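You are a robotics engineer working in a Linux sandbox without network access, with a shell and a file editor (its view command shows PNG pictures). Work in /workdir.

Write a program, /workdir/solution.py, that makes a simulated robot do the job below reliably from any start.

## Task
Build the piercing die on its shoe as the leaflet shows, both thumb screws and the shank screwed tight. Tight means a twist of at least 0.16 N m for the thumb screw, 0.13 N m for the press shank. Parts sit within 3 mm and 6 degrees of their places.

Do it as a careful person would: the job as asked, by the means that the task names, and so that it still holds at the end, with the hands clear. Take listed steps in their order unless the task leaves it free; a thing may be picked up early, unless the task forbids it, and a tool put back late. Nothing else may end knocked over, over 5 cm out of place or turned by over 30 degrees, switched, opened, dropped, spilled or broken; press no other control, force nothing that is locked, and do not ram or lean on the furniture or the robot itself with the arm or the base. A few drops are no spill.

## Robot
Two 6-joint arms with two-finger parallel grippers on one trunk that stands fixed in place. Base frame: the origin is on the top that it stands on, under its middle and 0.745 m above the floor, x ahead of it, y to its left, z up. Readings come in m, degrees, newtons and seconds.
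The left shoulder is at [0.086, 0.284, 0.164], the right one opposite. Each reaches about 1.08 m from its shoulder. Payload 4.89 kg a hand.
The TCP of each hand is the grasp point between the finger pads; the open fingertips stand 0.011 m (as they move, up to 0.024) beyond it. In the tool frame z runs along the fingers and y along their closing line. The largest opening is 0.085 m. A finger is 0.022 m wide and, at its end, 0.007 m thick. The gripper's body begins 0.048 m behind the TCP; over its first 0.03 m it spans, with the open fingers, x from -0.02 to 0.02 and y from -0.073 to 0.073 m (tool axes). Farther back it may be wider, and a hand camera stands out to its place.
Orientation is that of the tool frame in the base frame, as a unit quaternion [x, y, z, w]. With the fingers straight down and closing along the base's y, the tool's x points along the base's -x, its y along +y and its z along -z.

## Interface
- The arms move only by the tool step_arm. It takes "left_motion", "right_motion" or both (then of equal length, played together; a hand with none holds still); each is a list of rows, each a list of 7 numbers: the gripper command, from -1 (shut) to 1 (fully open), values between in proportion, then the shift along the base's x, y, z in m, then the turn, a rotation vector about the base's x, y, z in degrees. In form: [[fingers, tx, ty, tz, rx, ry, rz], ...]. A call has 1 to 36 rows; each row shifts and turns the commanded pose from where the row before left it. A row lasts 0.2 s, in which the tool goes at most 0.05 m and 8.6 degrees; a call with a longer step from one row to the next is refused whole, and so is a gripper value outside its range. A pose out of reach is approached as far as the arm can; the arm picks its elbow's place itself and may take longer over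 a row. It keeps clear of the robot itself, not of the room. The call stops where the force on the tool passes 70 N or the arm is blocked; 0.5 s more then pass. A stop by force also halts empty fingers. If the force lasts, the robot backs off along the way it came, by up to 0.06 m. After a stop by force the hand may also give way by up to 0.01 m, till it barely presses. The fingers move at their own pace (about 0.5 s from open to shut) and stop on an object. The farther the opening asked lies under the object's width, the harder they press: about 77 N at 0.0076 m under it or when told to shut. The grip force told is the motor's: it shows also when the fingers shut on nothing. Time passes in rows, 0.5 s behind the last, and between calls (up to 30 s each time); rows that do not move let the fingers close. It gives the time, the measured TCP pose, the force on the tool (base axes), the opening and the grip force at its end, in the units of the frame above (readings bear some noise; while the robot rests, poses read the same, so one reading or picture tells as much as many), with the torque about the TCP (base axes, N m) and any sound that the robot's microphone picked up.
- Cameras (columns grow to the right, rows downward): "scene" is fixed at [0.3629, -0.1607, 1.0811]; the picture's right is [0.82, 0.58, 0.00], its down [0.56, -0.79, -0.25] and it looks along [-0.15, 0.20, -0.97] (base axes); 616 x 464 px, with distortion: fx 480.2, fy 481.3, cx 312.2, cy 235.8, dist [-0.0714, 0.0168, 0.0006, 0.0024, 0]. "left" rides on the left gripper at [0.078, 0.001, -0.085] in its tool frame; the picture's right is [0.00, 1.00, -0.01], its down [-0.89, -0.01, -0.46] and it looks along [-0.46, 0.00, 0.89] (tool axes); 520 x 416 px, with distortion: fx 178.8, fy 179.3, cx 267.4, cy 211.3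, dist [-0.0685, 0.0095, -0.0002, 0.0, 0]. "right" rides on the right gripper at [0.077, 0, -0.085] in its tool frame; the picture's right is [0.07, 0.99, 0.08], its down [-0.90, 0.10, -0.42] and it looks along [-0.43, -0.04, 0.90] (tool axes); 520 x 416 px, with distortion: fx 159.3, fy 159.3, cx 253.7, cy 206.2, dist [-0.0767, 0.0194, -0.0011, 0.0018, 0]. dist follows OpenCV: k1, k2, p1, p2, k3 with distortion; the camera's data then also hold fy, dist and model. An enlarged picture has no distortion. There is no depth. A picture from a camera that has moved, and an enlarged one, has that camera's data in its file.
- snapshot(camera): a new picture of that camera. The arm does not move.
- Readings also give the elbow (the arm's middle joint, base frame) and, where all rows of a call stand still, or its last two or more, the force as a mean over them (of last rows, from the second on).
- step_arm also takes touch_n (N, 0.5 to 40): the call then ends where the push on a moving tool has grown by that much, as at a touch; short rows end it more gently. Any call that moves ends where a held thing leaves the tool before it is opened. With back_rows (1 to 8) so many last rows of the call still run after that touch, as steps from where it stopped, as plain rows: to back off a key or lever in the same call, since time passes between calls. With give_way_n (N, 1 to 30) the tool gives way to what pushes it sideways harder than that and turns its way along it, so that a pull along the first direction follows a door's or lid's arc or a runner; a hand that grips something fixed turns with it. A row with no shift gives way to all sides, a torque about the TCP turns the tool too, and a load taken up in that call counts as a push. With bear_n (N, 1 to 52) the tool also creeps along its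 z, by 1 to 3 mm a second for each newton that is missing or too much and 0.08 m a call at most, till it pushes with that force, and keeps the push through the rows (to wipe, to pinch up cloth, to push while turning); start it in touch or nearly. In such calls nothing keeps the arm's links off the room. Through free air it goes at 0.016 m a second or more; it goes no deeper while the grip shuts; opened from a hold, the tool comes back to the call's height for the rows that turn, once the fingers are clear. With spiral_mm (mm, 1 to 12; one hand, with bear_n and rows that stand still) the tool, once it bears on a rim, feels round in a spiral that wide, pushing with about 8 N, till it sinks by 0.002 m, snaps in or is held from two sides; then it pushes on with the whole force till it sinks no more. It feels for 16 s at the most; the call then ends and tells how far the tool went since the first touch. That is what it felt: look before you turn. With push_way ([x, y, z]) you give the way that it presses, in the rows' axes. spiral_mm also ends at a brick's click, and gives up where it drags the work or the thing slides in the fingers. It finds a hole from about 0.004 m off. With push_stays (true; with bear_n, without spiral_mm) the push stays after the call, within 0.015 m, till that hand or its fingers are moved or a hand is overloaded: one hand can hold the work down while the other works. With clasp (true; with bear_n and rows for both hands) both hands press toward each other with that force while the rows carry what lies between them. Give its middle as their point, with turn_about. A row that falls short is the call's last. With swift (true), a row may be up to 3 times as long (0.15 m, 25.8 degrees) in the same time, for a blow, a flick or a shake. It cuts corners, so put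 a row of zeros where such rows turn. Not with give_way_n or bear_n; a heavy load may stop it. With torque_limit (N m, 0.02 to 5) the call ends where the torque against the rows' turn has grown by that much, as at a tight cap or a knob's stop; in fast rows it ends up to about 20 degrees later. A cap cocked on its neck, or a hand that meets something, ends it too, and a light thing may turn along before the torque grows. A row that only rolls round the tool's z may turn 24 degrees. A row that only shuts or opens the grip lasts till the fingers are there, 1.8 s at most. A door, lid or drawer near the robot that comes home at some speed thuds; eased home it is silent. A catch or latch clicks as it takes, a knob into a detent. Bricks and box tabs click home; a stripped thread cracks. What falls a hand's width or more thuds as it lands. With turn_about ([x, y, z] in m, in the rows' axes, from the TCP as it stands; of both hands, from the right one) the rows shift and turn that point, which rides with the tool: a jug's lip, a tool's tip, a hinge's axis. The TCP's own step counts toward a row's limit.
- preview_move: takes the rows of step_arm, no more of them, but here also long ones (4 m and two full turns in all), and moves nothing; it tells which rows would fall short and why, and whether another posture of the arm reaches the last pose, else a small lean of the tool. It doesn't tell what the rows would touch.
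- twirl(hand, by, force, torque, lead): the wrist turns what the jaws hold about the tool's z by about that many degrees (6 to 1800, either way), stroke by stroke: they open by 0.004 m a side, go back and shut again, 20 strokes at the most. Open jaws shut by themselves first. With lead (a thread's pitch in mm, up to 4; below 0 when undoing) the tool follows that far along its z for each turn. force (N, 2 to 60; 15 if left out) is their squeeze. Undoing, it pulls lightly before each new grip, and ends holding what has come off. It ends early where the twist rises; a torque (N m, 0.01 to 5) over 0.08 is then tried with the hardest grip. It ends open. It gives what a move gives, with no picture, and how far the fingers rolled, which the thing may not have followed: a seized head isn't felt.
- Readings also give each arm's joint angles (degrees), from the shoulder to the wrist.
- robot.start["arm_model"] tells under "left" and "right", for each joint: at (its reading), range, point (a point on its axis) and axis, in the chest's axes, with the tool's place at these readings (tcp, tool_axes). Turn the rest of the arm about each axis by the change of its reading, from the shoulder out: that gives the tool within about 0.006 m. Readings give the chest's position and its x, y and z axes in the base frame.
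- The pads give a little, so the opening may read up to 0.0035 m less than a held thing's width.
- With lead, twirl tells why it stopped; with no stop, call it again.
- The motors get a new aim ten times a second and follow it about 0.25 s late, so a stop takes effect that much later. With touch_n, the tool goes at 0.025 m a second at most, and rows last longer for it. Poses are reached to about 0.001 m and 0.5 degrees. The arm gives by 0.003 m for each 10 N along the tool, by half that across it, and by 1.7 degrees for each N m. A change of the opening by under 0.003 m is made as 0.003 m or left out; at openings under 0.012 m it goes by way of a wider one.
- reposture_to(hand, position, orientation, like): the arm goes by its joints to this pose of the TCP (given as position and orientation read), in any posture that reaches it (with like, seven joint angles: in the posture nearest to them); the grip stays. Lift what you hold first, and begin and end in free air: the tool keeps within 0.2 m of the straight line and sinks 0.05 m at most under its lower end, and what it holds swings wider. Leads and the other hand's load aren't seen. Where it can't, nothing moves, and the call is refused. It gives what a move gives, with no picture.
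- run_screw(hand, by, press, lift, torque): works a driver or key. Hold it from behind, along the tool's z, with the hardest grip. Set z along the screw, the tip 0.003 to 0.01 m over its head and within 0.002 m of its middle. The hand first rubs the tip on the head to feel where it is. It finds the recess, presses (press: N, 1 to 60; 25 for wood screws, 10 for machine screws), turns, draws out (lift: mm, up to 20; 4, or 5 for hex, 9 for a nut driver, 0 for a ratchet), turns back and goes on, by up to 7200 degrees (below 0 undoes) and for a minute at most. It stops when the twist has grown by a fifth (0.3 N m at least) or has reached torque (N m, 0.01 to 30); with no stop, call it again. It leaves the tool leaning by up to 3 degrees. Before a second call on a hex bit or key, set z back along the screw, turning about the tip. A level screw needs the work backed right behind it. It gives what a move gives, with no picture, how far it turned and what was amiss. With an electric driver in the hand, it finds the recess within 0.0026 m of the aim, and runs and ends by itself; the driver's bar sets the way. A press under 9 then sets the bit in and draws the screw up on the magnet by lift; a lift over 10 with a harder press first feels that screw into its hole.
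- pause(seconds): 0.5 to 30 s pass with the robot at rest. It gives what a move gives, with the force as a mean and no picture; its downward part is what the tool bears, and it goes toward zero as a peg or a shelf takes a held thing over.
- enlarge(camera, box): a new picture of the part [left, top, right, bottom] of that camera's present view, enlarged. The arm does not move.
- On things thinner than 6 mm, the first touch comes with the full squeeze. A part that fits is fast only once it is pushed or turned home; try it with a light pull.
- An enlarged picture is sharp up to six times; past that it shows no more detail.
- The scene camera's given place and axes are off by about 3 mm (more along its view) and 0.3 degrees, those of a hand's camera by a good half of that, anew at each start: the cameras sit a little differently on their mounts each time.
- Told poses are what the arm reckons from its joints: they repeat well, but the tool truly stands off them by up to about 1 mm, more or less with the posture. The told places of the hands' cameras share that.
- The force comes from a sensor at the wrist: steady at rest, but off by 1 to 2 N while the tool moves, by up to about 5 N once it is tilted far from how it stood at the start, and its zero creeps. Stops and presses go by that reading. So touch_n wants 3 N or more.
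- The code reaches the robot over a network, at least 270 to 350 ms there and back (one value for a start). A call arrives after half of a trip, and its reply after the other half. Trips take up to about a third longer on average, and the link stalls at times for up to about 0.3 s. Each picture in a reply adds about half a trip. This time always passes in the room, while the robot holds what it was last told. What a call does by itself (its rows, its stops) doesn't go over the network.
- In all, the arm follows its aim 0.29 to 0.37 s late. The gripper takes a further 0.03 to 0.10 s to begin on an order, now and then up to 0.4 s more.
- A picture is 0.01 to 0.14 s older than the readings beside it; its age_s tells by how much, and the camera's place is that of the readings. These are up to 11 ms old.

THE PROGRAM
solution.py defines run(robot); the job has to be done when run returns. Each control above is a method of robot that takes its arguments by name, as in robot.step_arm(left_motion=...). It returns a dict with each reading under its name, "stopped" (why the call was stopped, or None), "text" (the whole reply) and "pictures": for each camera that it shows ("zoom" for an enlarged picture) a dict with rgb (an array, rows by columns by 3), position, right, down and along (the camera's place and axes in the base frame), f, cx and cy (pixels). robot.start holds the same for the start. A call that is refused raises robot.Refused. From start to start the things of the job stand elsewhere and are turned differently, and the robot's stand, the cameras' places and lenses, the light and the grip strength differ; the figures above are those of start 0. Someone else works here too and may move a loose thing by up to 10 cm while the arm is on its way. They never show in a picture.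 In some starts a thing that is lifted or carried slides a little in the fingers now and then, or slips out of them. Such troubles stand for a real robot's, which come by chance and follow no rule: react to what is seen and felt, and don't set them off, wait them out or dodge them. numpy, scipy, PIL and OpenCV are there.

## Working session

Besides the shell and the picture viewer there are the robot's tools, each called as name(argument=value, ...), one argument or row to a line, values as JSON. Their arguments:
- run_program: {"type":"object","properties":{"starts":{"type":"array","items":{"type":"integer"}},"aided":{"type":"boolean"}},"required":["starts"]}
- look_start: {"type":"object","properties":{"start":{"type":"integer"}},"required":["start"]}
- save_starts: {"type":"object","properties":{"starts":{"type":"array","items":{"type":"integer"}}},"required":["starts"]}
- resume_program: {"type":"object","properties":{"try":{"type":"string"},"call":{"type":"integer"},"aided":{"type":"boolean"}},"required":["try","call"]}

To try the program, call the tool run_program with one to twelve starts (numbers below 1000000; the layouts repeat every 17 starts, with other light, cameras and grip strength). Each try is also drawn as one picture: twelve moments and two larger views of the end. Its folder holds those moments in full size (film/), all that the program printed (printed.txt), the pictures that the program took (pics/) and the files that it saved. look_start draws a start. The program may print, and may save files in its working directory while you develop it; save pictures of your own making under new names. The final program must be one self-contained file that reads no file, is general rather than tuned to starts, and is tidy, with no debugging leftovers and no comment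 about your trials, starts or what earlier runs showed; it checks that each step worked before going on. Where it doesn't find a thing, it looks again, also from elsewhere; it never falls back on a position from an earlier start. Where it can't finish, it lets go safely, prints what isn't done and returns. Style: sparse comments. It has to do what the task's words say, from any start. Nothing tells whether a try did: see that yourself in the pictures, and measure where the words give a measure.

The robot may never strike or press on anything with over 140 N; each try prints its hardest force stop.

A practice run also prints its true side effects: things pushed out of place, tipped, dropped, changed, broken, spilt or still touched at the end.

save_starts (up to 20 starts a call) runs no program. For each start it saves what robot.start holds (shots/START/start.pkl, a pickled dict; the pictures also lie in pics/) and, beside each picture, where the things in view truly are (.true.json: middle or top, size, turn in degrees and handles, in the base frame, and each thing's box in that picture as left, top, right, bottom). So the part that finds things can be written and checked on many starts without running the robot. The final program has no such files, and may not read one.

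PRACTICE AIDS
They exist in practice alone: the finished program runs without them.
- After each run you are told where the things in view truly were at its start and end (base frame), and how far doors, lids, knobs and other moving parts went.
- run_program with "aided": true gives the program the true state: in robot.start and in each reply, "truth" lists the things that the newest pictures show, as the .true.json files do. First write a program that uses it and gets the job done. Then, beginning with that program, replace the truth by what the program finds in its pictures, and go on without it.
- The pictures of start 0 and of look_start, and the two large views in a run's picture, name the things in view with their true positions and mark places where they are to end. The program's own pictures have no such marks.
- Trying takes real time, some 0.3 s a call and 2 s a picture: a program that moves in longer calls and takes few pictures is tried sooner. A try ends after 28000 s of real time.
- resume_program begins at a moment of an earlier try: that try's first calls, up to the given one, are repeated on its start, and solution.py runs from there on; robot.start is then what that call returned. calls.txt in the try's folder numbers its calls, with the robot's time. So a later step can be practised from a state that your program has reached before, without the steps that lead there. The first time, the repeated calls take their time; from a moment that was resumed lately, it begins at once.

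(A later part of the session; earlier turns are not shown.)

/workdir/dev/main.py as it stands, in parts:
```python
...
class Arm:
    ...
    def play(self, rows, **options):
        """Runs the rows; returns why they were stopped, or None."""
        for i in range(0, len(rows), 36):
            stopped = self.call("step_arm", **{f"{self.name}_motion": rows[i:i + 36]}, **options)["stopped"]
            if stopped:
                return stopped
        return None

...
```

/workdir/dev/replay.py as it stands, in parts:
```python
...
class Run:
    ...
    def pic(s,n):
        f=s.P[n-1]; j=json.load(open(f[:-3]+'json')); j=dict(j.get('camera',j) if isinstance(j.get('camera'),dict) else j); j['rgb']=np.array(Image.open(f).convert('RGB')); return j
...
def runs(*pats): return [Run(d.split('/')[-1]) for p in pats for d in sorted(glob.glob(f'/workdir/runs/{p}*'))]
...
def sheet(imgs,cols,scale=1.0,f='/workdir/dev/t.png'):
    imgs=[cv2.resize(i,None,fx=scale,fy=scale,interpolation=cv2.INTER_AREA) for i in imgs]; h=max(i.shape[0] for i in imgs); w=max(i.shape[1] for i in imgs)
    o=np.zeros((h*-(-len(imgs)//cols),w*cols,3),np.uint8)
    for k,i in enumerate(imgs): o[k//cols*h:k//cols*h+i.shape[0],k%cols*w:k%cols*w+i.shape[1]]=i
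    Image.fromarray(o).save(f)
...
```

run_program(
  starts=[194,203,206,207,208,209,210,211,212,213,214,215],
  aided=false,
)

```text
start 194: the program ran to its end; ended at 1720 s after 721 calls; force stops 0; side effects: none; picture: runs/032_start194/film.png
truly, at the start (base frame, m): guide pillar middle [0.255, -0.29, 0.049], turned -94.0 degrees; die button middle [0.262, -0.076, 0.002], turned 116.0 degrees; spacer ring middle [0.317, -0.028, -0.001], turned 84.0 degrees; die spring middle [0.142, 0.166, 0.009], turned 111.0 degrees; piercing punch middle [0.235, 0.24, 0.027], turned 90.0 degrees; guide pillar middle [0.248, -0.231, 0.049], turned 95.0 degrees; die button middle [0.291, 0.035, 0.002], turned 61.0 degrees; spacer ring middle [0.281, -0.008, -0.001], turned 101.0 degrees; die spring middle [0.133, 0.297, 0.009], turned 87.0 degrees; piercing punch middle [0.284, 0.243, 0.027], turned -76.0 degrees; gauge pin middle [0.241, -0.173, 0.011], turned -1.0 degrees; gauge pin middle [0.297, -0.225, 0.011], turned 81.0 degrees; gauge pin middle [0.29, -0.167, 0.011], turned -134.0 degrees; stripper plate middle [0.062, -0.144, 0.014], turned -85.0 degrees; punch plate middle [-0.02, -0.156, 0.015], turned -88.0 degrees; top plate middle [0.047, 0.161, -0.003], turned 136.0 degrees
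truly, at the end (base frame, m): guide pillar middle [0.157, -0.082, 0.049], turned -96.0 degrees; die spring middle [0.157, -0.082, 0.066], turned 104.0 degrees; piercing punch middle [0.15, 0.009, 0.074], turned 94.0 degrees; guide pillar middle [0.146, 0.051, 0.049], turned 106.0 degrees; spacer ring middle [0.156, -0.082, 0.031], turned 52.0 degrees; die spring middle [0.146, 0.051, 0.066], turned 28.0 degrees; gauge pin middle [0.184, 0.03, 0.024], turned -43.0 degrees; gauge pin middle [0.192, -0.054, 0.024], turned 41.0 degrees; gauge pin middle [0.114, -0.019, 0.024], turned 117.0 degrees; stripper plate middle [0.151, -0.015, 0.043], turned -86.0 degrees; punch plate middle [0.152, -0.016, 0.089], turned -85.0 degrees; top plate middle [0.152, -0.015, 0.101], turned 95.0 degrees; thumb screw middle [0.156, -0.061, 0.108], turned 74.0 degrees; thumb screw middle [0.148, 0.029, 0.108], turned -21.0 degrees; press shank middle [0.152, -0.015, 0.125], turned -2.0 degrees
The die is built and screwed tight.

start 203: the program ran to its end; ended at 1855 s after 754 calls; force stops 0; side effects: none; picture: runs/032_start203/film.png
truly, at the start (base frame, m): guide pillar middle [0.192, -0.269, 0.056], turned -128.0 degrees; die button middle [0.252, 0.053, 0.009], turned 69.0 degrees; spacer ring middle [0.277, -0.014, 0.006], turned 111.0 degrees; die spring middle [0.118, 0.177, 0.016], turned 70.0 degrees; piercing punch middle [0.281, 0.178, 0.034], turned 106.0 degrees; guide pillar middle [0.175, -0.212, 0.056], turned 143.0 degrees; die button middle [0.113, 0.25, 0.009], turned 69.0 degrees; spacer ring middle [0.313, 0.084, 0.006], turned 57.0 degrees; die spring middle [0.317, -0.103, 0.016], turned 49.0 degrees; piercing punch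 middle [0.329, 0.189, 0.034], turned -132.0 degrees; gauge pin middle [0.159, -0.154, 0.018], turned -52.0 degrees; gauge pin middle [0.223, -0.198, 0.018], turned -83.0 degrees; gauge pin middle [0.207, -0.141, 0.018], turned 74.0 degrees; stripper plate middle [0.024, -0.205, 0.023], turned -114.0 degrees; punch plate middle [-0.026, -0.157, 0.024], turned -121.0 degrees; top plate middle [0.039, 0.183, 0.004], turned 55.0 degrees
truly, at the end (base frame, m): guide pillar middle [0.157, 0.072, 0.056], turned -106.0 degrees; die button middle [0.151, -0.02, 0.029], turned 52.0 degrees; spacer ring middle [0.158, 0.072, 0.038], turned 97.0 degrees; piercing punch middle [0.154, 0.03, 0.081], turned 120.0 degrees; guide pillar middle [0.147, -0.062, 0.056], turned 141.0 degrees; spacer ring middle [0.147, -0.062, 0.038], turned -12.0 degrees; die spring middle [0.147, -0.062, 0.073], turned 36.0 degrees; piercing punch middle [0.151, -0.019, 0.081], turned -127.0 degrees; gauge pin middle [0.193, 0.045, 0.031], turned 64.0 degrees; gauge pin middle [0.187, -0.04, 0.031], turned -105.0 degrees; gauge pin middle [0.115, 0.008, 0.031], turned -138.0 degrees; stripper plate middle [0.152, 0.005, 0.05], turned -95.0 degrees; punch plate middle [0.152, 0.005, 0.097], turned -94.0 degrees; top plate middle [0.152, 0.005, 0.109], turned -94.0 degrees; thumb screw middle [0.149, -0.04, 0.116], turned -170.0 degrees; thumb screw middle [0.155, 0.05, 0.116], turned 88.0 degrees
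Trying again: the press shank slipped out of the fingers.
The die is built and screwed tight.

start 206: the program ran to its end; ended at 1633 s after 671 calls; force stops 0; side effects: none; picture: runs/032_start206/film.png
truly, at the start (base frame, m): guide pillar middle [0.268, -0.283, 0.051], turned -175.0 degrees; die button middle [0.155, 0.147, 0.005], turned 68.0 degrees; spacer ring middle [0.236, -0.144, 0.002], turned 150.0 degrees; die spring middle [0.352, 0.01, 0.012], turned 99.0 degrees; piercing punch middle [0.226, 0.201, 0.029], turned -163.0 degrees; guide pillar middle [0.277, -0.226, 0.051], turned -28.0 degrees; die button middle [0.277, 0.103, 0.005], turned 92.0 degrees; spacer ring middle [0.323, 0.089, 0.002], turned 104.0 degrees; die spring middle [0.077, 0.163, 0.012], turned 139.0 degrees; piercing punch middle [0.274, 0.196, 0.029], turned 13.0 degrees; gauge pin middle [0.285, -0.17, 0.014], turned -160.0 degrees; gauge pin middle [0.324, -0.233, 0.014], turned 66.0 degrees; gauge pin middle [0.332, -0.177, 0.014], turned 160.0 degrees; stripper plate middle [0.05, -0.205, 0.018], turned -76.0 degrees; punch plate middle [0.124, -0.176, 0.019], turned -70.0 degrees; top plate middle [-0.027, 0.155, 0.001], turned 131.0 degrees
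truly, at the end (base frame, m): guide pillar middle [0.162, 0.062, 0.051], turned -164.0 degrees; die spring middle [0.174, -0.067, 0.067], turned 77.0 degrees; guide pillar middle [0.174, -0.067, 0.051], turned -28.0 degrees; die spring middle [0.163, 0.062, 0.067], turned 140.0 degrees; gauge pin middle [0.132, -0.006, 0.026], turned 125.0 degrees; gauge pin middle [0.208, -0.04, 0.026], turned 168.0 degrees; gauge pin middle [0.2, 0.042, 0.026], turned 144.0 degrees; stripper plate middle [0.168, -0.002, 0.045], turned -85.0 degrees; punch plate middle [0.169, -0.003, 0.09], turned -85.0 degrees; top plate middle [0.168, -0.003, 0.101], turned 95.0 degrees; thumb screw middle [0.165, 0.04, 0.108], turned -62.0 degrees; thumb screw middle [0.172, -0.047, 0.108], turned 159.0 degrees; press shank middle [0.168, -0.003, 0.124], turned -116.0 degrees
Trying again: the die button slipped out of the fingers.
The die is built and screwed tight.

start 207: the program ran to its end; ended at 1897 s after 778 calls; force stops 0; side effects: none; picture: runs/032_start207/film.png
truly, at the start (base frame, m): guide pillar middle [0.277, -0.294, 0.05], turned 135.0 degrees; die button middle [0.242, -0.104, 0.006], turned 132.0 degrees; spacer ring middle [0.317, -0.106, 0.003], turned 81.0 degrees; die spring middle [0.118, 0.239, 0.012], turned 95.0 degrees; piercing punch middle [0.212, 0.209, 0.029], turned 103.0 degrees; guide pillar middle [0.262, -0.24, 0.05], turned -79.0 degrees; die button middle [0.216, 0.131, 0.006], turned 103.0 degrees; spacer ring middle [0.306, 0.096, 0.003], turned 100.0 degrees; piercing punch middle [0.259, 0.206, 0.029], turned -140.0 degrees; gauge pin middle [0.247, -0.187, 0.014], turned 120.0 degrees; gauge pin middle [0.307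, -0.227, 0.014], turned -69.0 degrees; gauge pin middle [0.292, -0.174, 0.014], turned 176.0 degrees; stripper plate middle [0.1, -0.221, 0.017], turned -66.0 degrees; punch plate middle [0.035, -0.237, 0.018], turned 112.0 degrees; top plate middle [0.042, 0.178, 0.001], turned 91.0 degrees; thumb screw middle [0.215, 0.265, 0.019], turned 160.0 degrees
truly, at the end (base frame, m): guide pillar middle [0.147, -0.057, 0.05], turned 125.0 degrees; guide pillar middle [0.144, 0.07, 0.05], turned -77.0 degrees; spacer ring middle [0.147, -0.056, 0.033], turned 4.0 degrees; gauge pin middle [0.179, 0.047, 0.026], turned -161.0 degrees; gauge pin middle [0.182, -0.032, 0.026], turned 12.0 degrees; gauge pin middle [0.11, 0.005, 0.026], turned 58.0 degrees; stripper plate middle [0.146, 0.007, 0.045], turned -89.0 degrees; punch plate middle [0.146, 0.006, 0.089], turned 91.0 degrees; top plate middle [0.146, 0.007, 0.1], turned 91.0 degrees; thumb screw middle [0.147, -0.037, 0.106], turned 173.0 degrees; thumb screw middle [0.145, 0.049, 0.106], turned 90.0 degrees; press shank middle [0.146, 0.007, 0.122], turned 125.0 degrees
Trying again: the die spring slipped out of the fingers.
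Trying again: the thumb screw slipped out of the fingers.
The die is built and screwed tight.

start 208: the program ran to its end; ended at 1661 s after 712 calls; force stops 0; side effects: none; picture: runs/032_start208/film.png
truly, at the start (base frame, m): guide pillar middle [0.243, -0.244, 0.053], turned -38.0 degrees; die button middle [0.278, -0.064, 0.007], turned 98.0 degrees; spacer ring middle [0.231, 0.062, 0.004], turned 54.0 degrees; die spring middle [0.146, 0.241, 0.014], turned 102.0 degrees; piercing punch middle [0.267, 0.198, 0.031], turned 99.0 degrees; guide pillar middle [0.241, -0.185, 0.053], turned 135.0 degrees; die button middle [0.292, 0.017, 0.007], turned 110.0 degrees; spacer ring middle [0.265, -0.017, 0.004], turned 107.0 degrees; piercing punch middle [0.316, 0.194, 0.031], turned 120.0 degrees; gauge pin middle [0.239, -0.127, 0.016], turned -151.0 degrees; gauge pin middle [0.289, -0.184, 0.016], turned 62.0 degrees; gauge pin middle [0.288, -0.126, 0.016], turned -15.0 degrees; stripper plate middle [0.017, -0.192, 0.019], turned -108.0 degrees; punch plate middle [0.125, -0.171, 0.02], turned 82.0 degrees; top plate middle [0.045, 0.18, 0.002], turned 75.0 degrees; thumb screw middle [0.272, 0.256, 0.02], turned 33.0 degrees
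truly, at the end (base frame, m): guide pillar middle [0.143, -0.039, 0.053], turned -36.0 degrees; guide pillar middle [0.147, 0.093, 0.053], turned 143.0 degrees; die spring middle [0.147, 0.093, 0.07], turned 42.0 degrees; gauge pin middle [0.108, 0.028, 0.028], turned 114.0 degrees; gauge pin middle [0.181, -0.015, 0.028], turned 22.0 degrees; gauge pin middle [0.183, 0.069, 0.028], turned 80.0 degrees; stripper plate middle [0.145, 0.027, 0.048], turned -92.0 degrees; punch plate middle [0.145, 0.027, 0.093], turned 89.0 degrees; top plate middle [0.145, 0.027, 0.105], turned 89.0 degrees; thumb screw middle [0.144, -0.017, 0.112], turned -130.0 degrees; thumb screw middle [0.146, 0.072, 0.112], turned 126.0 degrees; press shank middle [0.145, 0.027, 0.128], turned 14.0 degrees
The die is built and screwed tight.

start 209: the program ran to its end; ended at 2258 s after 895 calls; force stops 0; side effects: none; picture: runs/032_start209/film.png
truly, at the start (base frame, m): guide pillar middle [0.232, -0.32, 0.052], turned 87.0 degrees; die button middle [0.137, 0.262, 0.005], turned 101.0 degrees; spacer ring middle [0.293, 0.048, 0.002], turned 86.0 degrees; die spring middle [0.053, 0.192, 0.012], turned 106.0 degrees; piercing punch middle [0.241, 0.255, 0.029], turned 24.0 degrees; guide pillar middle [0.219, -0.262, 0.052], turned 132.0 degrees; die button middle [0.262, 0.175, 0.005], turned 118.0 degrees; spacer ring middle [0.233, 0.056, 0.002], turned 123.0 degrees; die spring middle [0.216, 0.115, 0.012], turned 81.0 degrees; piercing punch middle [0.288, 0.27, 0.029], turned -167.0 degrees; gauge pin middle [0.206, -0.204, 0.013], turned 132.0 degrees; gauge pin middle [0.267, -0.251, 0.013], turned 78.0 degrees; gauge pin middle [0.254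, -0.194, 0.013], turned -124.0 degrees; stripper plate middle [0.019, -0.185, 0.017], turned 98.0 degrees; punch plate middle [0.132, -0.186, 0.018], turned -112.0 degrees; top plate middle [-0.012, 0.184, 0.0], turned 88.0 degrees
truly, at the end (base frame, m): guide pillar middle [0.141, -0.049, 0.052], turned 78.0 degrees; die spring middle [0.14, 0.085, 0.069], turned 64.0 degrees; guide pillar middle [0.139, 0.084, 0.052], turned 79.0 degrees; die spring middle [0.14, -0.049, 0.069], turned 46.0 degrees; gauge pin middle [0.177, 0.061, 0.026], turned -102.0 degrees; gauge pin middle [0.178, -0.024, 0.026], turned 74.0 degrees; gauge pin middle [0.103, 0.017, 0.026], turned 30.0 degrees; stripper plate middle [0.14, 0.018, 0.046], turned 91.0 degrees; punch plate middle [0.14, 0.017, 0.092], turned -90.0 degrees; top plate middle [0.14, 0.018, 0.104], turned 90.0 degrees; thumb screw middle [0.14, -0.028, 0.111], turned -108.0 degrees; thumb screw middle [0.14, 0.063, 0.111], turned 76.0 degrees; press shank middle [0.14, 0.018, 0.128], turned -26.0 degrees
Trying again: the die button slipped out of the fingers.
Trying again: the punch plate slipped out of the fingers.
The die is built and screwed tight.

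start 210: the program ran to its end; ended at 1899 s after 798 calls; force stops 0; side effects: none; picture: runs/032_start210/film.png
truly, at the start (base frame, m): guide pillar middle [0.304, -0.282, 0.054], turned -140.0 degrees; die button middle [0.353, 0.109, 0.007], turned 122.0 degrees; spacer ring middle [0.369, -0.066, 0.004], turned 142.0 degrees; die spring middle [0.175, 0.197, 0.014], turned 102.0 degrees; piercing punch middle [0.265, 0.191, 0.031], turned -142.0 degrees; guide pillar middle [0.297, -0.224, 0.054], turned -42.0 degrees; die button middle [0.328, 0.0, 0.007], turned 90.0 degrees; spacer ring middle [0.308, 0.078, 0.004], turned 69.0 degrees; die spring middle [0.157, 0.264, 0.014], turned 86.0 degrees; piercing punch middle [0.313, 0.187, 0.031], turned 121.0 degrees; gauge pin middle [0.289, -0.166, 0.016], turned 168.0 degrees; gauge pin middle [0.345, -0.218, 0.016], turned -60.0 degrees; gauge pin middle [0.338, -0.16, 0.016], turned -114.0 degrees; stripper plate middle [0.129, -0.173, 0.017], turned 142.0 degrees; punch plate middle [0.057, -0.243, 0.018], turned -62.0 degrees; top plate middle [0.047, 0.254, 0.002], turned 52.0 degrees
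truly, at the end (base frame, m): guide pillar middle [0.185, 0.091, 0.054], turned -117.0 degrees; die button middle [0.195, 0.001, 0.026], turned 95.0 degrees; guide pillar middle [0.2, -0.041, 0.054], turned -139.0 degrees; gauge pin middle [0.155, 0.021, 0.028], turned -162.0 degrees; gauge pin middle [0.234, -0.013, 0.028], turned -97.0 degrees; gauge pin middle [0.224, 0.071, 0.028], turned -27.0 degrees; stripper plate middle [0.192, 0.025, 0.048], turned 96.0 degrees; punch plate middle [0.193, 0.024, 0.094], turned -83.0 degrees; top plate middle [0.193, 0.025, 0.106], turned 97.0 degrees; thumb screw middle [0.199, -0.02, 0.113], turned 48.0 degrees; thumb screw middle [0.188, 0.069, 0.113], turned -35.0 degrees; press shank middle [0.193, 0.025, 0.129], turned -14.0 degrees
Trying again: the guide pillar slipped out of the fingers.
Trying again: the guide pillar does not sit in its place.
The die is built and screwed tight.

start 211: the program ran to its end; ended at 1679 s after 717 calls; force stops 0; side effects: none; picture: runs/032_start211/film.png
truly, at the start (base frame, m): guide pillar middle [0.255, -0.29, 0.049], turned -94.0 degrees; die button middle [0.262, -0.076, 0.002], turned 116.0 degrees; spacer ring middle [0.317, -0.028, -0.001], turned 84.0 degrees; die spring middle [0.142, 0.166, 0.009], turned 111.0 degrees; piercing punch middle [0.235, 0.24, 0.027], turned 90.0 degrees; guide pillar middle [0.248, -0.231, 0.049], turned 95.0 degrees; die button middle [0.291, 0.035, 0.002], turned 61.0 degrees; spacer ring middle [0.281, -0.008, -0.001], turned 101.0 degrees; die spring middle [0.133, 0.297, 0.009], turned 87.0 degrees; piercing punch middle [0.284, 0.243, 0.027], turned -76.0 degrees; gauge pin middle [0.241, -0.173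, 0.011], turned -1.0 degrees; gauge pin middle [0.297, -0.225, 0.011], turned 81.0 degrees; gauge pin middle [0.29, -0.167, 0.011], turned -134.0 degrees; stripper plate middle [0.062, -0.144, 0.014], turned -85.0 degrees; punch plate middle [-0.02, -0.156, 0.015], turned -88.0 degrees; top plate middle [0.047, 0.161, -0.003], turned 136.0 degrees
truly, at the end (base frame, m): guide pillar middle [0.157, -0.081, 0.049], turned -96.0 degrees; die button middle [0.153, -0.04, 0.022], turned 103.0 degrees; spacer ring middle [0.158, -0.081, 0.031], turned 38.0 degrees; piercing punch middle [0.148, 0.01, 0.074], turned 84.0 degrees; guide pillar middle [0.144, 0.052, 0.049], turned 107.0 degrees; die button middle [0.149, 0.01, 0.022], turned 84.0 degrees; spacer ring middle [0.144, 0.052, 0.031], turned 81.0 degrees; piercing punch middle [0.153, -0.039, 0.074], turned -74.0 degrees; gauge pin middle [0.184, 0.031, 0.024], turned -44.0 degrees; gauge pin middle [0.192, -0.053, 0.024], turned 40.0 degrees; gauge pin middle [0.114, -0.018, 0.024], turned 117.0 degrees; stripper plate middle [0.151, -0.014, 0.043], turned -84.0 degrees; punch plate middle [0.151, -0.015, 0.089], turned -85.0 degrees; top plate middle [0.151, -0.015, 0.101], turned 95.0 degrees; thumb screw middle [0.155, -0.06, 0.108], turned 63.0 degrees; thumb screw middle [0.147, 0.03, 0.108], turned -26.0 degrees
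The die is built and screwed tight.

start 212: the program ran to its end; ended at 6696 s after 3489 calls; force stops 0; side effects: none; picture: runs/032_start212/film.png
truly, at the start (base frame, m): guide pillar middle [0.241, -0.289, 0.05], turned 128.0 degrees; die button middle [0.309, -0.023, 0.006], turned 112.0 degrees; spacer ring middle [0.26, 0.08, 0.003], turned 66.0 degrees; die spring middle [0.09, 0.182, 0.012], turned 127.0 degrees; piercing punch middle [0.221, 0.246, 0.029], turned 99.0 degrees; guide pillar middle [0.238, -0.233, 0.05], turned -25.0 degrees; die button middle [0.305, -0.087, 0.006], turned 109.0 degrees; spacer ring middle [0.214, 0.137, 0.003], turned 81.0 degrees; die spring middle [0.015, 0.252, 0.012], turned 105.0 degrees; piercing punch middle [0.268, 0.247, 0.029], turned -92.0 degrees; gauge pin middle [0.235, -0.177, 0.014], turned -6.0 degrees; gauge pin middle [0.285, -0.231, 0.014], turned -142.0 degrees; gauge pin middle [0.281, -0.175, 0.014], turned -75.0 degrees; stripper plate middle [0.063, -0.256, 0.019], turned -46.0 degrees; punch plate middle [0.123, -0.195, 0.02], turned -43.0 degrees; top plate middle [-0.07, 0.239, 0.001], turned 49.0 degrees
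truly, at the end (base frame, m): guide pillar middle [0.128, 0.08, 0.05], turned 129.0 degrees; die spring middle [0.129, 0.08, 0.066], turned 176.0 degrees; guide pillar middle [0.14, -0.047, 0.05], turned -29.0 degrees; gauge pin middle [0.098, 0.013, 0.026], turned -101.0 degrees; gauge pin middle [0.173, -0.02, 0.026], turned -52.0 degrees; gauge pin middle [0.165, 0.06, 0.026], turned -110.0 degrees; stripper plate middle [0.134, 0.017, 0.045], turned -85.0 degrees; punch plate middle [0.134, 0.017, 0.089], turned -84.0 degrees; top plate middle [0.134, 0.017, 0.1], turned -85.0 degrees; thumb screw middle [0.13, 0.059, 0.107], turned 31.0 degrees; thumb screw middle [0.138, -0.026, 0.107], turned 131.0 degrees; press shank middle [0.134, 0.017, 0.122], turned -130.0 degrees
Trying again: the thumb screw slipped out of the fingers.
Trying again: no thumb screw could be picked up.
Trying again: the thumb screw slipped out of the fingers.
The die is built and screwed tight.

start 213: the program ran to its end; ended at 1622 s after 678 calls; force stops 0; side effects: none; picture: runs/032_start213/film.png
truly, at the start (base frame, m): guide pillar middle [0.214, -0.4, 0.053], turned -8.0 degrees; die button middle [0.344, 0.006, 0.009], turned 64.0 degrees; spacer ring middle [0.29, -0.04, 0.006], turned 107.0 degrees; die spring middle [0.142, 0.128, 0.015], turned 47.0 degrees; piercing punch middle [0.305, 0.195, 0.032], turned -72.0 degrees; guide pillar middle [0.216, -0.344, 0.053], turned 136.0 degrees; die button middle [0.349, 0.049, 0.009], turned 119.0 degrees; spacer ring middle [0.349, -0.075, 0.006], turned 85.0 degrees; die spring middle [0.194, 0.267, 0.015], turned 108.0 degrees; piercing punch middle [0.351, 0.195, 0.032], turned -161.0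 degrees; gauge pin middle [0.219, -0.289, 0.017], turned -33.0 degrees; gauge pin middle [0.263, -0.346, 0.017], turned 141.0 degrees; gauge pin middle [0.265, -0.291, 0.017], turned 157.0 degrees; stripper plate middle [0.059, -0.227, 0.02], turned 103.0 degrees; punch plate middle [0.135, -0.173, 0.021], turned -45.0 degrees; top plate middle [0.102, 0.241, 0.004], turned 89.0 degrees
truly, at the end (base frame, m): guide pillar middle [0.201, 0.043, 0.053], turned 101.0 degrees; die button middle [0.2, -0.043, 0.027], turned 67.0 degrees; die spring middle [0.199, -0.083, 0.069], turned 36.0 degrees; guide pillar middle [0.2, -0.083, 0.053], turned -169.0 degrees; die button middle [0.2, 0.003, 0.027], turned 131.0 degrees; spacer ring middle [0.2, -0.082, 0.035], turned 33.0 degrees; die spring middle [0.201, 0.043, 0.069], turned 96.0 degrees; piercing punch middle [0.2, 0.003, 0.076], turned 169.0 degrees; gauge pin middle [0.165, -0.02, 0.029], turned -5.0 degrees; gauge pin middle [0.235, -0.059, 0.029], turned -118.0 degrees; gauge pin middle [0.235, 0.02, 0.029], turned 123.0 degrees; stripper plate middle [0.2, -0.02, 0.047], turned 89.0 degrees; punch plate middle [0.2, -0.02, 0.091], turned -90.0 degrees; top plate middle [0.2, -0.02, 0.102], turned 90.0 degrees; thumb screw middle [0.2, -0.062, 0.109], turned -78.0 degrees; thumb screw middle [0.201, 0.023, 0.109], turned 121.0 degrees
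The die is built and screwed tight.

start 214: the program ran to its end; ended at 1905 s after 814 calls; force stops 0; side effects: none; picture: runs/032_start214/film.png
truly, at the start (base frame, m): guide pillar middle [0.243, -0.262, 0.054], turned 163.0 degrees; die button middle [0.293, 0.204, 0.009], turned 81.0 degrees; spacer ring middle [0.243, 0.157, 0.007], turned 63.0 degrees; die spring middle [0.051, 0.16, 0.016], turned 64.0 degrees; piercing punch middle [0.249, 0.336, 0.033], turned -109.0 degrees; guide pillar middle [0.231, -0.208, 0.054], turned 128.0 degrees; die button middle [0.302, 0.118, 0.009], turned 75.0 degrees; spacer ring middle [0.256, 0.064, 0.007], turned 85.0 degrees; die spring middle [0.241, 0.249, 0.016], turned 60.0 degrees; piercing punch middle [0.293, 0.351, 0.033], turned 19.0 degrees; gauge pin middle [0.22, -0.154, 0.018], turned -106.0 degrees; gauge pin middle [0.277, -0.199, 0.018], turned 83.0 degrees; gauge pin middle [0.265, -0.144, 0.018], turned 68.0 degrees; stripper plate middle [0.053, -0.204, 0.021], turned 107.0 degrees; punch plate middle [0.114, -0.186, 0.022], turned 109.0 degrees; top plate middle [0.057, 0.27, 0.005], turned 142.0 degrees
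truly, at the end (base frame, m): guide pillar middle [0.149, 0.053, 0.054], turned 172.0 degrees; die button middle [0.147, 0.093, 0.028], turned 89.0 degrees; spacer ring middle [0.141, 0.179, 0.036], turned 65.0 degrees; die spring middle [0.142, 0.179, 0.07], turned 137.0 degrees; piercing punch middle [0.143, 0.139, 0.077], turned -98.0 degrees; guide pillar middle [0.141, 0.179, 0.054], turned 150.0 degrees; die button middle [0.144, 0.139, 0.028], turned 45.0 degrees; spacer ring middle [0.15, 0.053, 0.036], turned 26.0 degrees; die spring middle [0.148, 0.053, 0.07], turned 15.0 degrees; piercing punch middle [0.146, 0.093, 0.077], turned 15.0 degrees; gauge pin middle [0.178, 0.158, 0.03], turned 6.0 degrees; gauge pin middle [0.183, 0.079, 0.03], turned -146.0 degrees; gauge pin middle [0.11, 0.114, 0.03], turned 48.0 degrees; stripper plate middle [0.145, 0.116, 0.048], turned 93.0 degrees; punch plate middle [0.145, 0.116, 0.092], turned 93.0 degrees; top plate middle [0.145, 0.116, 0.103], turned -87.0 degrees
Trying again: the die spring slipped out of the fingers.
The die is built and screwed tight.

start 215: the program ran to its end; ended at 1901 s after 808 calls; force stops 0; side effects: none; picture: runs/032_start215/film.png
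truly, at the start (base frame, m): guide pillar middle [0.206, -0.287, 0.058], turned -138.0 degrees; die button middle [0.324, -0.057, 0.011], turned 90.0 degrees; spacer ring middle [0.279, -0.018, 0.009], turned 93.0 degrees; die spring middle [0.18, 0.17, 0.018], turned 106.0 degrees; piercing punch middle [0.245, 0.196, 0.035], turned 149.0 degrees; guide pillar middle [0.195, -0.23, 0.058], turned 157.0 degrees; die button middle [0.072, 0.298, 0.011], turned 145.0 degrees; spacer ring middle [0.33, 0.145, 0.009], turned 88.0 degrees; die spring middle [0.332, -0.001, 0.018], turned 98.0 degrees; piercing punch middle [0.291, 0.211, 0.035], turned 161.0 degrees; gauge pin middle [0.184, -0.174, 0.02], turned 178.0 degrees; gauge pin middle [0.242, -0.221, 0.02], turned -34.0 degrees; gauge pin middle [0.231, -0.164, 0.02], turned 68.0 degrees; stripper plate middle [0.024, -0.156, 0.025], turned -77.0 degrees; punch plate middle [0.097, -0.143, 0.026], turned 102.0 degrees; top plate middle [0.043, 0.217, 0.007], turned 90.0 degrees
truly, at the end (base frame, m): guide pillar middle [0.154, 0.087, 0.058], turned -118.0 degrees; die button middle [0.164, -0.002, 0.031], turned -165.0 degrees; spacer ring middle [0.154, 0.087, 0.039], turned 60.0 degrees; guide pillar middle [0.168, -0.043, 0.058], turned 152.0 degrees; spacer ring middle [0.169, -0.043, 0.039], turned 22.0 degrees; die spring middle [0.168, -0.043, 0.074], turned 81.0 degrees; piercing punch middle [0.163, -0.002, 0.081], turned 108.0 degrees; gauge pin middle [0.193, 0.068, 0.033], turned -105.0 degrees; gauge pin middle [0.203, -0.015, 0.033], turned 44.0 degrees; gauge pin middle [0.125, 0.019, 0.033], turned -127.0 degrees; stripper plate middle [0.161, 0.022, 0.052], turned -83.0 degrees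; punch plate middle [0.16, 0.023, 0.097], turned 96.0 degrees; top plate middle [0.161, 0.022, 0.109], turned 96.0 degrees; thumb screw middle [0.165, -0.021, 0.116], turned 108.0 degrees; thumb screw middle [0.156, 0.067, 0.116], turned 131.0 degrees; press shank middle [0.161, 0.022, 0.132], turned 12.0 degrees
Trying again: the die button slipped out of the fingers.
Trying again: the die button slipped out of the fingers.
The die is built and screwed tight.
```

```bash
cd /workdir && cp -r dev/src dev/src_v032; cat dev/hook_job.txt | tr '\n' ' '; echo; grep -nE "^[<>!] (pin_down|set_down|close_on|hover_over|drag_out|find_again)|TROUBLE" runs/032_start212/log.txt | awk '/slipped/{f=1} f' | grep -v "^[0-9]*:> \(pin_down\|find_again\|hover_over\)" | sed 's/thumb screw//g; s/\[real.*//; s/  */ /g' | cut -c1-150 | head -48
```

```text
find_shoe feel_shoe calibrate survey look_over hover_over pick close_on insert touch_top view_deck turn_in tighten fit_part centre_deck clear_up take_stock look_for look_in_seat search_again set_down drag_out 
810:! insert TROUBLE the slipped out of the fingers
811:! fit_part TROUBLE the slipped out of the fingers
843:< pin_down < [188.0, 208.4, 8.5] yaw-88.9 up[0.02, -0.96, 0.29] F0.57>
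856:< hover_over [< [188.0, 208.4, 8.5] yaw-88.9 up[0.02, -0.96, 0.29] F0.57>, right, [0.1793 0.2259 0.0188 1.0511 0. ]]
859:< find_again < [188.3, 208.4, 8.5] yaw-87.8 up[0.04, -0.96, 0.29] F0.53>
860:> close_on right < [188.3, 208.4, 8.5] yaw-87.8 up[0.04, -0.96, 0.29] F0.53> [0.1792 0.2257 0.0188 2.1836 0. ] 
866:< close_on False
894:< pin_down < [188.0, 210.0, 8.0] yaw-88.5 up[0.03, -0.96, 0.29] F0.58>
898:< hover_over [< [188.0, 210.0, 8.0] yaw-88.5 up[0.03, -0.96, 0.29] F0.58>, right, [ 0.1791 0.2274 0.0182 181.5187 0. ]]
901:< find_again < [187.8, 209.8, 8.0] yaw-88.8 up[0.02, -0.96, 0.29] F0.47>
902:> close_on right < [187.8, 209.8, 8.0] yaw-88.8 up[0.02, -0.96, 0.29] F0.47> [ 0.179 0.2273 0.0182 181.2355 0. ] 
909:< close_on False
937:< pin_down < [188.2, 211.6, 8.2] yaw-88.0 up[0.03, -0.96, 0.29] F0.55>
950:< pin_down < [266.7, 303.0, 37.5] yaw-0.0 up[0.0, 0.0, 1.0] F0.25>
954:< hover_over [< [188.2, 211.6, 8.2] yaw-88.0 up[0.03, -0.96, 0.29] F0.55>, right, [0.181 0.229 0.0184 2.0465 0. ]]
957:< find_again < [188.8, 211.4, 8.2] yaw-86.5 up[0.06, -0.95, 0.29] F0.54>
958:> close_on right < [188.8, 211.4, 8.2] yaw-86.5 up[0.06, -0.95, 0.29] F0.54> [0.1811 0.2286 0.0184 3.4846 0. ] 
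965:< close_on False
993:< pin_down < [187.9, 220.1, 8.4] yaw-89.6 up[0.01, -0.96, 0.29] F0.54>
997:< hover_over [< [187.9, 220.1, 8.4] yaw-89.6 up[0.01, -0.96, 0.29] F0.54>, right, [ 0.1793 0.2377 0.0186 180.4082 0. ]]
1000:< find_again < [188.5, 220.0, 8.4] yaw-88.8 up[0.02, -0.96, 0.29] F0.44>
1001:> close_on right < [188.5, 220.0, 8.4] yaw-88.8 up[0.02, -0.96, 0.29] F0.44> [ 0.1797 0.2375 0.0186 181.2149 0. ] 
1012:< close_on False
1040:< pin_down < [187.9, 220.5, 8.3] yaw-89.3 up[0.01, -0.96, 0.29] F0.57>
1044:< hover_over [< [187.9, 220.5, 8.3] yaw-89.3 up[0.01, -0.96, 0.29] F0.57>, right, [0.1793 0.2402 0.0185 0.7002 0. ]]
1047:< find_again < [189.0, 220.5, 8.3] yaw-86.8 up[0.05, -0.95, 0.29] F0.59>
1048:> close_on right < [189.0, 220.5, 8.3] yaw-86.8 up[0.05, -0.95, 0.29] F0.59> [0.1795 0.2398 0.0185 3.213 0. ] 
1054:< close_on False
1082:< pin_down < [187.7, 224.5, 9.0] yaw-88.3 up[0.03, -0.96, 0.29] F0.56>
1095:< pin_down < [267.0, 303.3, 37.6] yaw-0.0 up[0.0, 0.0, 1.0] F0.25>
1099:< hover_over [< [187.7, 224.5, 9.0] yaw-88.3 up[0.03, -0.96, 0.29] F0.56>, right, [0.1806 0.242 0.0192 1.6919 0. ]]
1102:< find_again < [188.4, 224.6, 9.0] yaw-86.4 up[0.06, -0.95, 0.29] F0.57>
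1103:> close_on right < [188.4, 224.6, 9.0] yaw-86.4 up[0.06, -0.95, 0.29] F0.57> [0.1808 0.2418 0.0192 3.5564 0. ] 
1109:< close_on False
1137:< pin_down < [187.5, 225.8, 8.7] yaw-88.4 up[0.03, -0.96, 0.29] F0.56>
1150:< pin_down < [266.8, 303.1, 37.9] yaw-0.0 up[0.0, 0.0, 1.0] F0.26>
1330:< pin_down < [187.5, 225.9, 8.2] yaw-88.6 up[0.02, -0.96, 0.29] F0.59>
1343:< pin_down None
1371:< pin_down < [187.7, 225.6, 8.9] yaw-88.3 up[0.03, -0.96, 0.29] F0.59>
1578:< pin_down None
1606:< pin_down None
1616:< hover_over [< [267.3, 303.6, 37.0] yaw-0.0 up[0.0, -0.0, 1.0]>, right, [ 0.2673 0.3036 0.0495 63.7608 0. ]]
1621:< find_again < [267.0, 303.7, 37.0] yaw-0.0 up[0.0, -0.0, 1.0]>
1624:> close_on right < [267.0, 303.7, 37.0] yaw-0.0 up[0.0, -0.0, 1.0]> [ 0.267 0.3037 0.0495 63.7608 0. ] 
1628:< close_on True
1675:< pin_down < [187.7, 225.7, 8.3] yaw-88.4 up[0.03, -0.96, 0.29] F0.55>
1845:< pin_down < [187.5, 225.7, 8.9] yaw-88.5 up[0.02, -0.96, 0.29] F0.59>
1873:< pin_down < [187.4, 225.6, 8.9] yaw-88.2 up[0.03, -0.96, 0.29] F0.59>
```

```bash
cd /workdir && sed -n '861,865p;1002,1011p' runs/032_start212/log.txt | sed 's/step_arm//; s/ T\[[^]]*\]//; s/lean\[[^]]*\]//; s/ w\[[^]]*\]//' | cut -c1-150; grep -nE "^[<>!] (close_on|set_down|drag_out)|TROUBLE" runs/032_start212/log.txt | awk -F: '$1>1700' | sed 's/thumb screw//g; s/\[real.*//; s/  */ /g; s/up\[[^]]*\]//' | grep -v False | cut -c1-130 | tail -14; N=$(sed -n '857,858p' runs/032_start212/log.txt | grep -o 'PIC[0-9]*' | head -1 | tr -d PIC); python3 - <<EOF
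exec(open('/workdir/dev/replay.py').read())
R=runs('032_start212')[0]; sheet([R.pic(n)['rgb'] for n in ($N-3,$N-2,$N)],3,0.6)
EOF
```

```text
  #465  r n2 g44.9 d[0.1, -0.2, -17.5]  -> t947 p[179.1, 225.8, 37.2] y2  F[0.2, -0.4, 0.1] o44.6/0 
  #466  r n7 g44.9 d[0.0, 0.0, -18.4] {'touch_n': 6} -> t950 p[179.1, 225.9, 19.4] y2  F[-0.3, 0.1, 0.0] o44.6/0 
  #467  r n2 g27.9 d[0.0, 0.0, 0.0]  -> t951 p[179.1, 225.8, 19.5] y2  F[-0.4, -0.1, 0.5] o38.5/85 
  #468  r n2 g44.9 d[0.0, 0.0, 0.0]  -> t953 p[179.1, 225.8, 19.5] y2  F[-0.3, 0.2, 0.1] o44.6/0 
  #469  r n4 g44.9 d[0.0, 0.0, 36.0]  -> t955 p[179.1, 225.8, 55.4] y2  F[-0.2, 0.0, -0.1] o44.6/0 
  #554  r n2 g44.9 d[0.5, -0.2, -16.8]  -> t1139 p[179.9, 236.7, 38.1] y-179  F[0.0, -0.2, -0.1] o44.6/0 
  #555  r n2 g44.9 d[-0.2, 0.5, -0.2]  -> t1141 p[179.4, 237.9, 38.1] y-179  F[0.4, -0.1, 0.1] o44.6/0 
  #556  r n2 g44.9 d[0.1, -0.4, -0.2]  -> t1142 p[179.4, 237.9, 38.1] y-179  F[0.6, 0.2, 0.2] o44.6/0 
  #557  r n2 g44.9 d[0.1, -0.4, -0.2]  -> t1143 p[179.8, 236.6, 37.1] y-179  F[0.4, 0.1, 0.4] o44.6/0 
  #558  r n2 g44.9 d[-0.2, 0.6, 0.5]  -> t1145 p[179.4, 238.2, 38.2] y-179  F[0.1, 0.3, 0.0] o44.6/0 
  #559  r n2 g44.9 d[0.1, -0.6, -0.2]  -> t1146 p[179.8, 236.6, 38.1] y-179  F[0.0, 0.1, 0.4] o44.6/0 
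  #560  r n7 g44.9 d[0.0, 0.0, -19.5] {'touch_n': 6} -> t1148 p[179.7, 236.6, 18.3] y-179  F[0.0, 0.4, 0.9] o44.6/0 
  #561  r n2 g27.9 d[0.0, 0.0, 0.0]  -> t1150 p[179.7, 236.6, 18.6] y-179  F[0.0, 0.4, 1.1] o38.5/84 
  #562  r n2 g44.9 d[0.0, 0.0, 0.0]  -> t1152 p[179.7, 236.6, 18.5] y-179  F[0.0, 0.3, 0.3] o44.6/0 
  #563  r n4 g44.9 d[0.0, 0.0, 36.2]  -> t1154 p[179.8, 236.8, 54.7] y-179  F[0.4, 0.3, 0.3] o44.6/0 
4452:> close_on right < [187.0, 252.1, 8.5] yaw-88.3  F0.46> [ 0.1799 0.2695 0.0187 181.651 0. ] 
4507:> close_on right < [187.1, 253.9, 8.6] yaw-86.9  F0.60> [0.1795 0.2734 0.0188 3.1443 0. ] 
4849:> close_on right < [187.1, 257.8, 9.1] yaw-87.1  F0.45> [ 0.1796 0.2773 0.0193 182.8602 0. ] 
4858:< close_on True
4860:> set_down right 
4863:! set_down TROUBLE the slipped out of the fingers
4864:! pick TROUBLE the slipped out of the fingers
4865:! fit_part TROUBLE the slipped out of the fingers
4919:> close_on left < [236.5, 140.4, 8.2] yaw-162.6  F0.50> [ 0.2358 0.1402 0.0219 -162.5901 30. ] 
4923:< close_on True
5154:> close_on right <press shank [241.5, 358.3, 54.3] yaw-0.0 > [ 0.2415 0.3583 0.0611 67.2127 0. ] 
5159:< close_on True
5262:> close_on right <top plate [133.5, 15.9, 106.8] yaw92.7 > [ 0.1335 0.0159 0.1174 92.7109 0. ] 
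5266:< close_on True
```

View /workdir/dev/t.png

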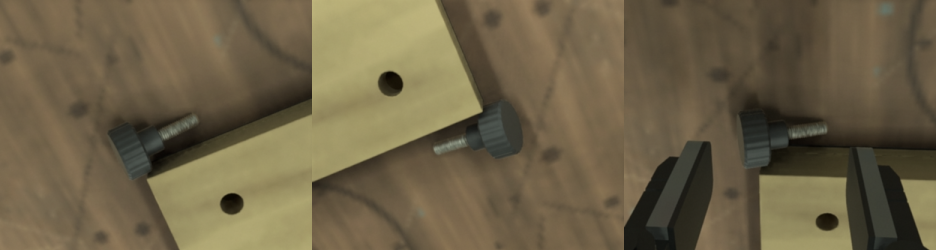

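```bash
cd /workdir; sed -n '4856,4862p' runs/032_start212/log.txt | sed 's/step_arm//; s/ T\[[^]]*\]//; s/lean\[[^]]*\]//; s/ w\[[^]]*\]//' | cut -c1-230; grep -h "g27.9" runs/032_start212/log.txt | grep -o " o[0-9.]*/" | tr -d '\n'; echo; grep -nE "TROUBLE|^< (insert|touch_top|pin_down)" runs/032_start210/log.txt | awk '/slipped/{f=1} f' | head -8 | cut -c1-130
```

```text
  #3179  r n7 g44.9 d[0.0, 0.0, -18.9] {'touch_n': 6} -> t5758 p[179.7, 277.8, 19.4] y-177  F[0.6, 0.0, 0.8] o45.4/0 
  #3180  r n2 g27.9 d[0.0, 0.0, 0.0]  -> t5759 p[179.7, 277.7, 19.4] y-177  F[0.4, 0.1, 1.2] o38.2/77 
< close_on True
  #3181  r n6 g27.9 d[0.0, 0.0, 35.0]  -> t5762 p[179.5, 277.4, 54.6] y-177  F[0.6, 0.3, 0.2] o38.2/77 
> set_down right [real 4717]
  #3182 preview_move r n22 g27.9 d[109.8, -243.6, -38.8]  ->  every row is in reach
  #3183  r n22 g27.9 d[109.8, -243.6, 1.2]  -> t5789 p[263.6, 126.0, 63.5] y92  F[0.3, 0.5, 0.3] o28.4/0 stopped in row 14 (right hand): the held thing left the tool; the commanded pose is now the measured one
 o38.5/ o38.5/ o28.1/ o38.5/ o38.5/ o38.5/ o38.5/ o38.5/ o38.5/ o38.5/ o38.5/ o38.5/ o38.5/ o38.5/ o38.5/ o38.5/ o38.5/ o38.5/ o38.2/ o38.2/ o28.4/
337:! insert TROUBLE the guide pillar slipped out of the fingers
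338:! fit_part TROUBLE the guide pillar slipped out of the fingers
369:< pin_down <guide pillar [253.9, -72.6, 2.9] yaw-179.8 up[-1.0, -0.0, 0.0] F0.53>
397:< insert -0.0003587
409:< touch_top -0.003418
410:! fit_part TROUBLE the guide pillar does not sit in its place
459:< pin_down <guide pillar [256.3, -125.9, 2.9] yaw92.6 up[-0.05, 1.0, 0.0] F0.66>
492:< pin_down <guide pillar [351.3, 52.7, 3.0] yaw58.1 up[0.53, 0.85, 0.0] F0.61>
```

```bash
cd /workdir && sed -n '370,409p' runs/032_start210/log.txt | grep -v "preview\|^> find\|^> hover" | sed 's/step_arm//; s/ w\[[^]]*\]//; s/guide pillar//g; s/\[real.*//; s/the commanded.*//; s/{.camera.*}//; s/-> t[0-9]*//' | cut -c1-190 | sed -n '2,22p'; N=$(sed -n '380,397p' runs/032_start210/log.txt | grep -o 'PIC[0-9]*' | head -1 | tr -d PIC); python3 - <<EOF
exec(open('/workdir/dev/replay.py').read())
R=runs('032_start210')[0]; sheet([R.pic(n)['rgb'] for n in ($N-1,$N,$N+1)],3,0.6)
EOF
```

```text
  #211  l n9 g23.6 d[-10.6, -17.2, -49.5]   p[315.5, -72.4, 73.6] y0 lean[-40.6, -0.1] F[-0.1, -0.8, -0.8] T[0.04, -0.01, 0.02] o24.0/0 
< hover_over [< [253.9, -72.6, 2.9] yaw-179.8 up[-1.0, -0.0, 0.0] F0.53>, left, [ 0.3158 -0.0724  0.021   0.1875 45.    ]]
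  #212 enlarge   ->  PIC38 
< find_again < [253.3, -71.8, 2.9] yaw-180.0 up[-1.0, -0.0, 0.0] F0.71>
> close_on left < [253.3, -71.8, 2.9] yaw-180.0 up[-1.0, -0.0, 0.0] F0.71> [ 0.3152 -0.0718  0.021   0.0229 45.    ] 
  #213  l n2 g23.6 d[-0.3, 0.6, -17.2]   p[314.9, -71.8, 55.5] y-0 lean[-40.6, 0.2] F[0.0, -0.9, -0.8] T[0.05, 0.02, 0.01] o24.0/0 
  #214  l n2 g23.6 d[0.3, -0.1, 0.6]   p[315.1, -71.9, 56.6] y-0 lean[-40.6, 0.4] F[0.1, -0.7, -1.0] T[0.04, 0.05, 0.03] o24.0/0 
  #215  l n12 g23.6 d[0.0, 0.0, -35.6] {'touch_n': 6}  p[316.0, -71.6, 20.7] y-0 lean[-40.6, 0.4] F[-0.5, -0.7, -0.6] T[0.02, -0.06, 0.03] o24.0/0 
  #216  l n2 g6.6 d[0.0, 0.0, 0.0]   p[316.0, -71.6, 20.7] y-0 lean[-40.5, -0.1] F[-0.1, -0.8, -0.9] T[0.03, 0.04, 0.04] o15.1/78 
< close_on True
  #217  l n6 g6.6 d[0.0, 0.0, 35.0]   p[315.1, -71.7, 55.2] y-0 lean[-40.5, -0.1] F[-0.4, -0.8, -3.0] T[0.05, 0.03, -0.01] o15.1/78 
< pick left
> insert left seat( -68.4 0) < [201.5, -41.7, 106.7] yaw97.3 up[0.0, 0.0, 1.0]> 
  #219  l n19 g6.6 d[-123.4, 44.8, 62.1]   p[192.2, -27.1, 117.1] y-57 lean[22.1, -33.7] F[-0.2, -0.4, -3.3] T[-0.09, -0.11, 0.01] o15.1/77 
  #220 enlarge   ->  PIC39 
< find_held < [-42.9, 0.0, -17.8] yaw-0.0 up[-0.71, 0.0, -0.71]>
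  #221  l n3 g6.6 d[-0.5, 0.2, -20.8]   p[191.4, -26.5, 97.0] y-57 lean[22.5, -34.0] F[-0.6, -0.2, -2.8] T[-0.06, -0.11, 0.06] o15.1/77 
  #222  l n20 g6.6 d[0.0, 0.0, -38.1] {'touch_n': 7}  p[191.1, -27.0, 86.8] y-57 lean[22.5, -33.9] F[-0.2, 0.4, -3.8] T[-0.16, -0.11, -0.03] o15.1/77 stopped in row 8 (left hand): the force 
  #223  l n7 g6.6 d[0.1, 0.1, 0.0] {'bear_n': 12, 'push_way': [0, 0, -1]}  p[191.2, -26.8, 63.5] y-57 lean[22.2, -34.2] F[-3.8, 3.6, 1.6] T[-0.1, -0.07, -0.01] o15.1/77 
  #224  l n2 g23.6 d[0.0, 0.0, 0.0]   p[191.1, -26.7, 63.4] y-57 lean[22.3, -34.1] F[-0.5, 0.4, -1.9] T[-0.19, -0.16, 0.01] o24.4/0 
  #225  l n5 g23.6 d[0.0, 0.0, 52.8]   p[191.9, -26.8, 115.2] y-57 lean[22.3, -34.1] F[-0.5, 0.0, -2.5] T[-0.21, -0.19, 0.0] o24.4/0 
```

View /workdir/dev/t.png

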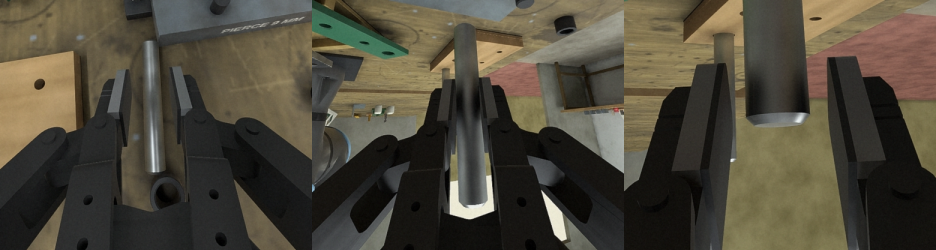

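```bash
cd /workdir; sed -n '398,407p' runs/032_start210/log.txt | grep -v "preview\|^> find" | sed 's/step_arm//; s/ w\[[^]]*\]//; s/ T\[[^]]*\]//; s/guide pillar//g; s/\[real.*//; s/the commanded.*//; s/{.camera.*}//; s/-> t[0-9]*//' | cut -c1-190
```

```text
  #226 enlarge   ->  PIC40 
< find_near None
> touch_top left < [201.5, -41.7, 106.7] yaw97.3 up[0.0, 0.0, 1.0]> 50 
  #228  l n8 g0.0 d[9.6, -14.9, 45.3]   p[201.2, -41.6, 160.7] y-57 lean[0.1, -0.1] F[-0.5, -0.4, -1.6] o15.1/96 
  #229  l n2 g0.0 d[0.3, -0.1, -8.2]   p[201.2, -41.8, 152.8] y-57 lean[0.1, -0.2] F[-0.7, -0.3, -1.6] o15.1/96 
  #230  l n19 g0.0 d[0.0, 0.0, -28.0] {'touch_n': 5}  p[202.0, -42.8, 131.9] y-57 lean[0.1, -0.2] F[-0.6, -0.3, -1.3] o15.1/96 stopped in row 17 (left hand): the force on the tool changed by
  #231  l n7 g0.0 d[0.0, 0.0, 0.0] {'bear_n': 15, 'push_way': [0, 0, -1]}  p[204.3, -45.4, 127.1] y-57 lean[0.3, -0.7] F[5.4, -9.6, 11.4] o15.1/95 
  #232  l n3 g0.0 d[0.0, 0.0, 33.4]   p[201.3, -42.3, 154.4] y-57 lean[-0.4, -0.0] F[-0.6, -0.6, -2.0] o15.1/96 
```

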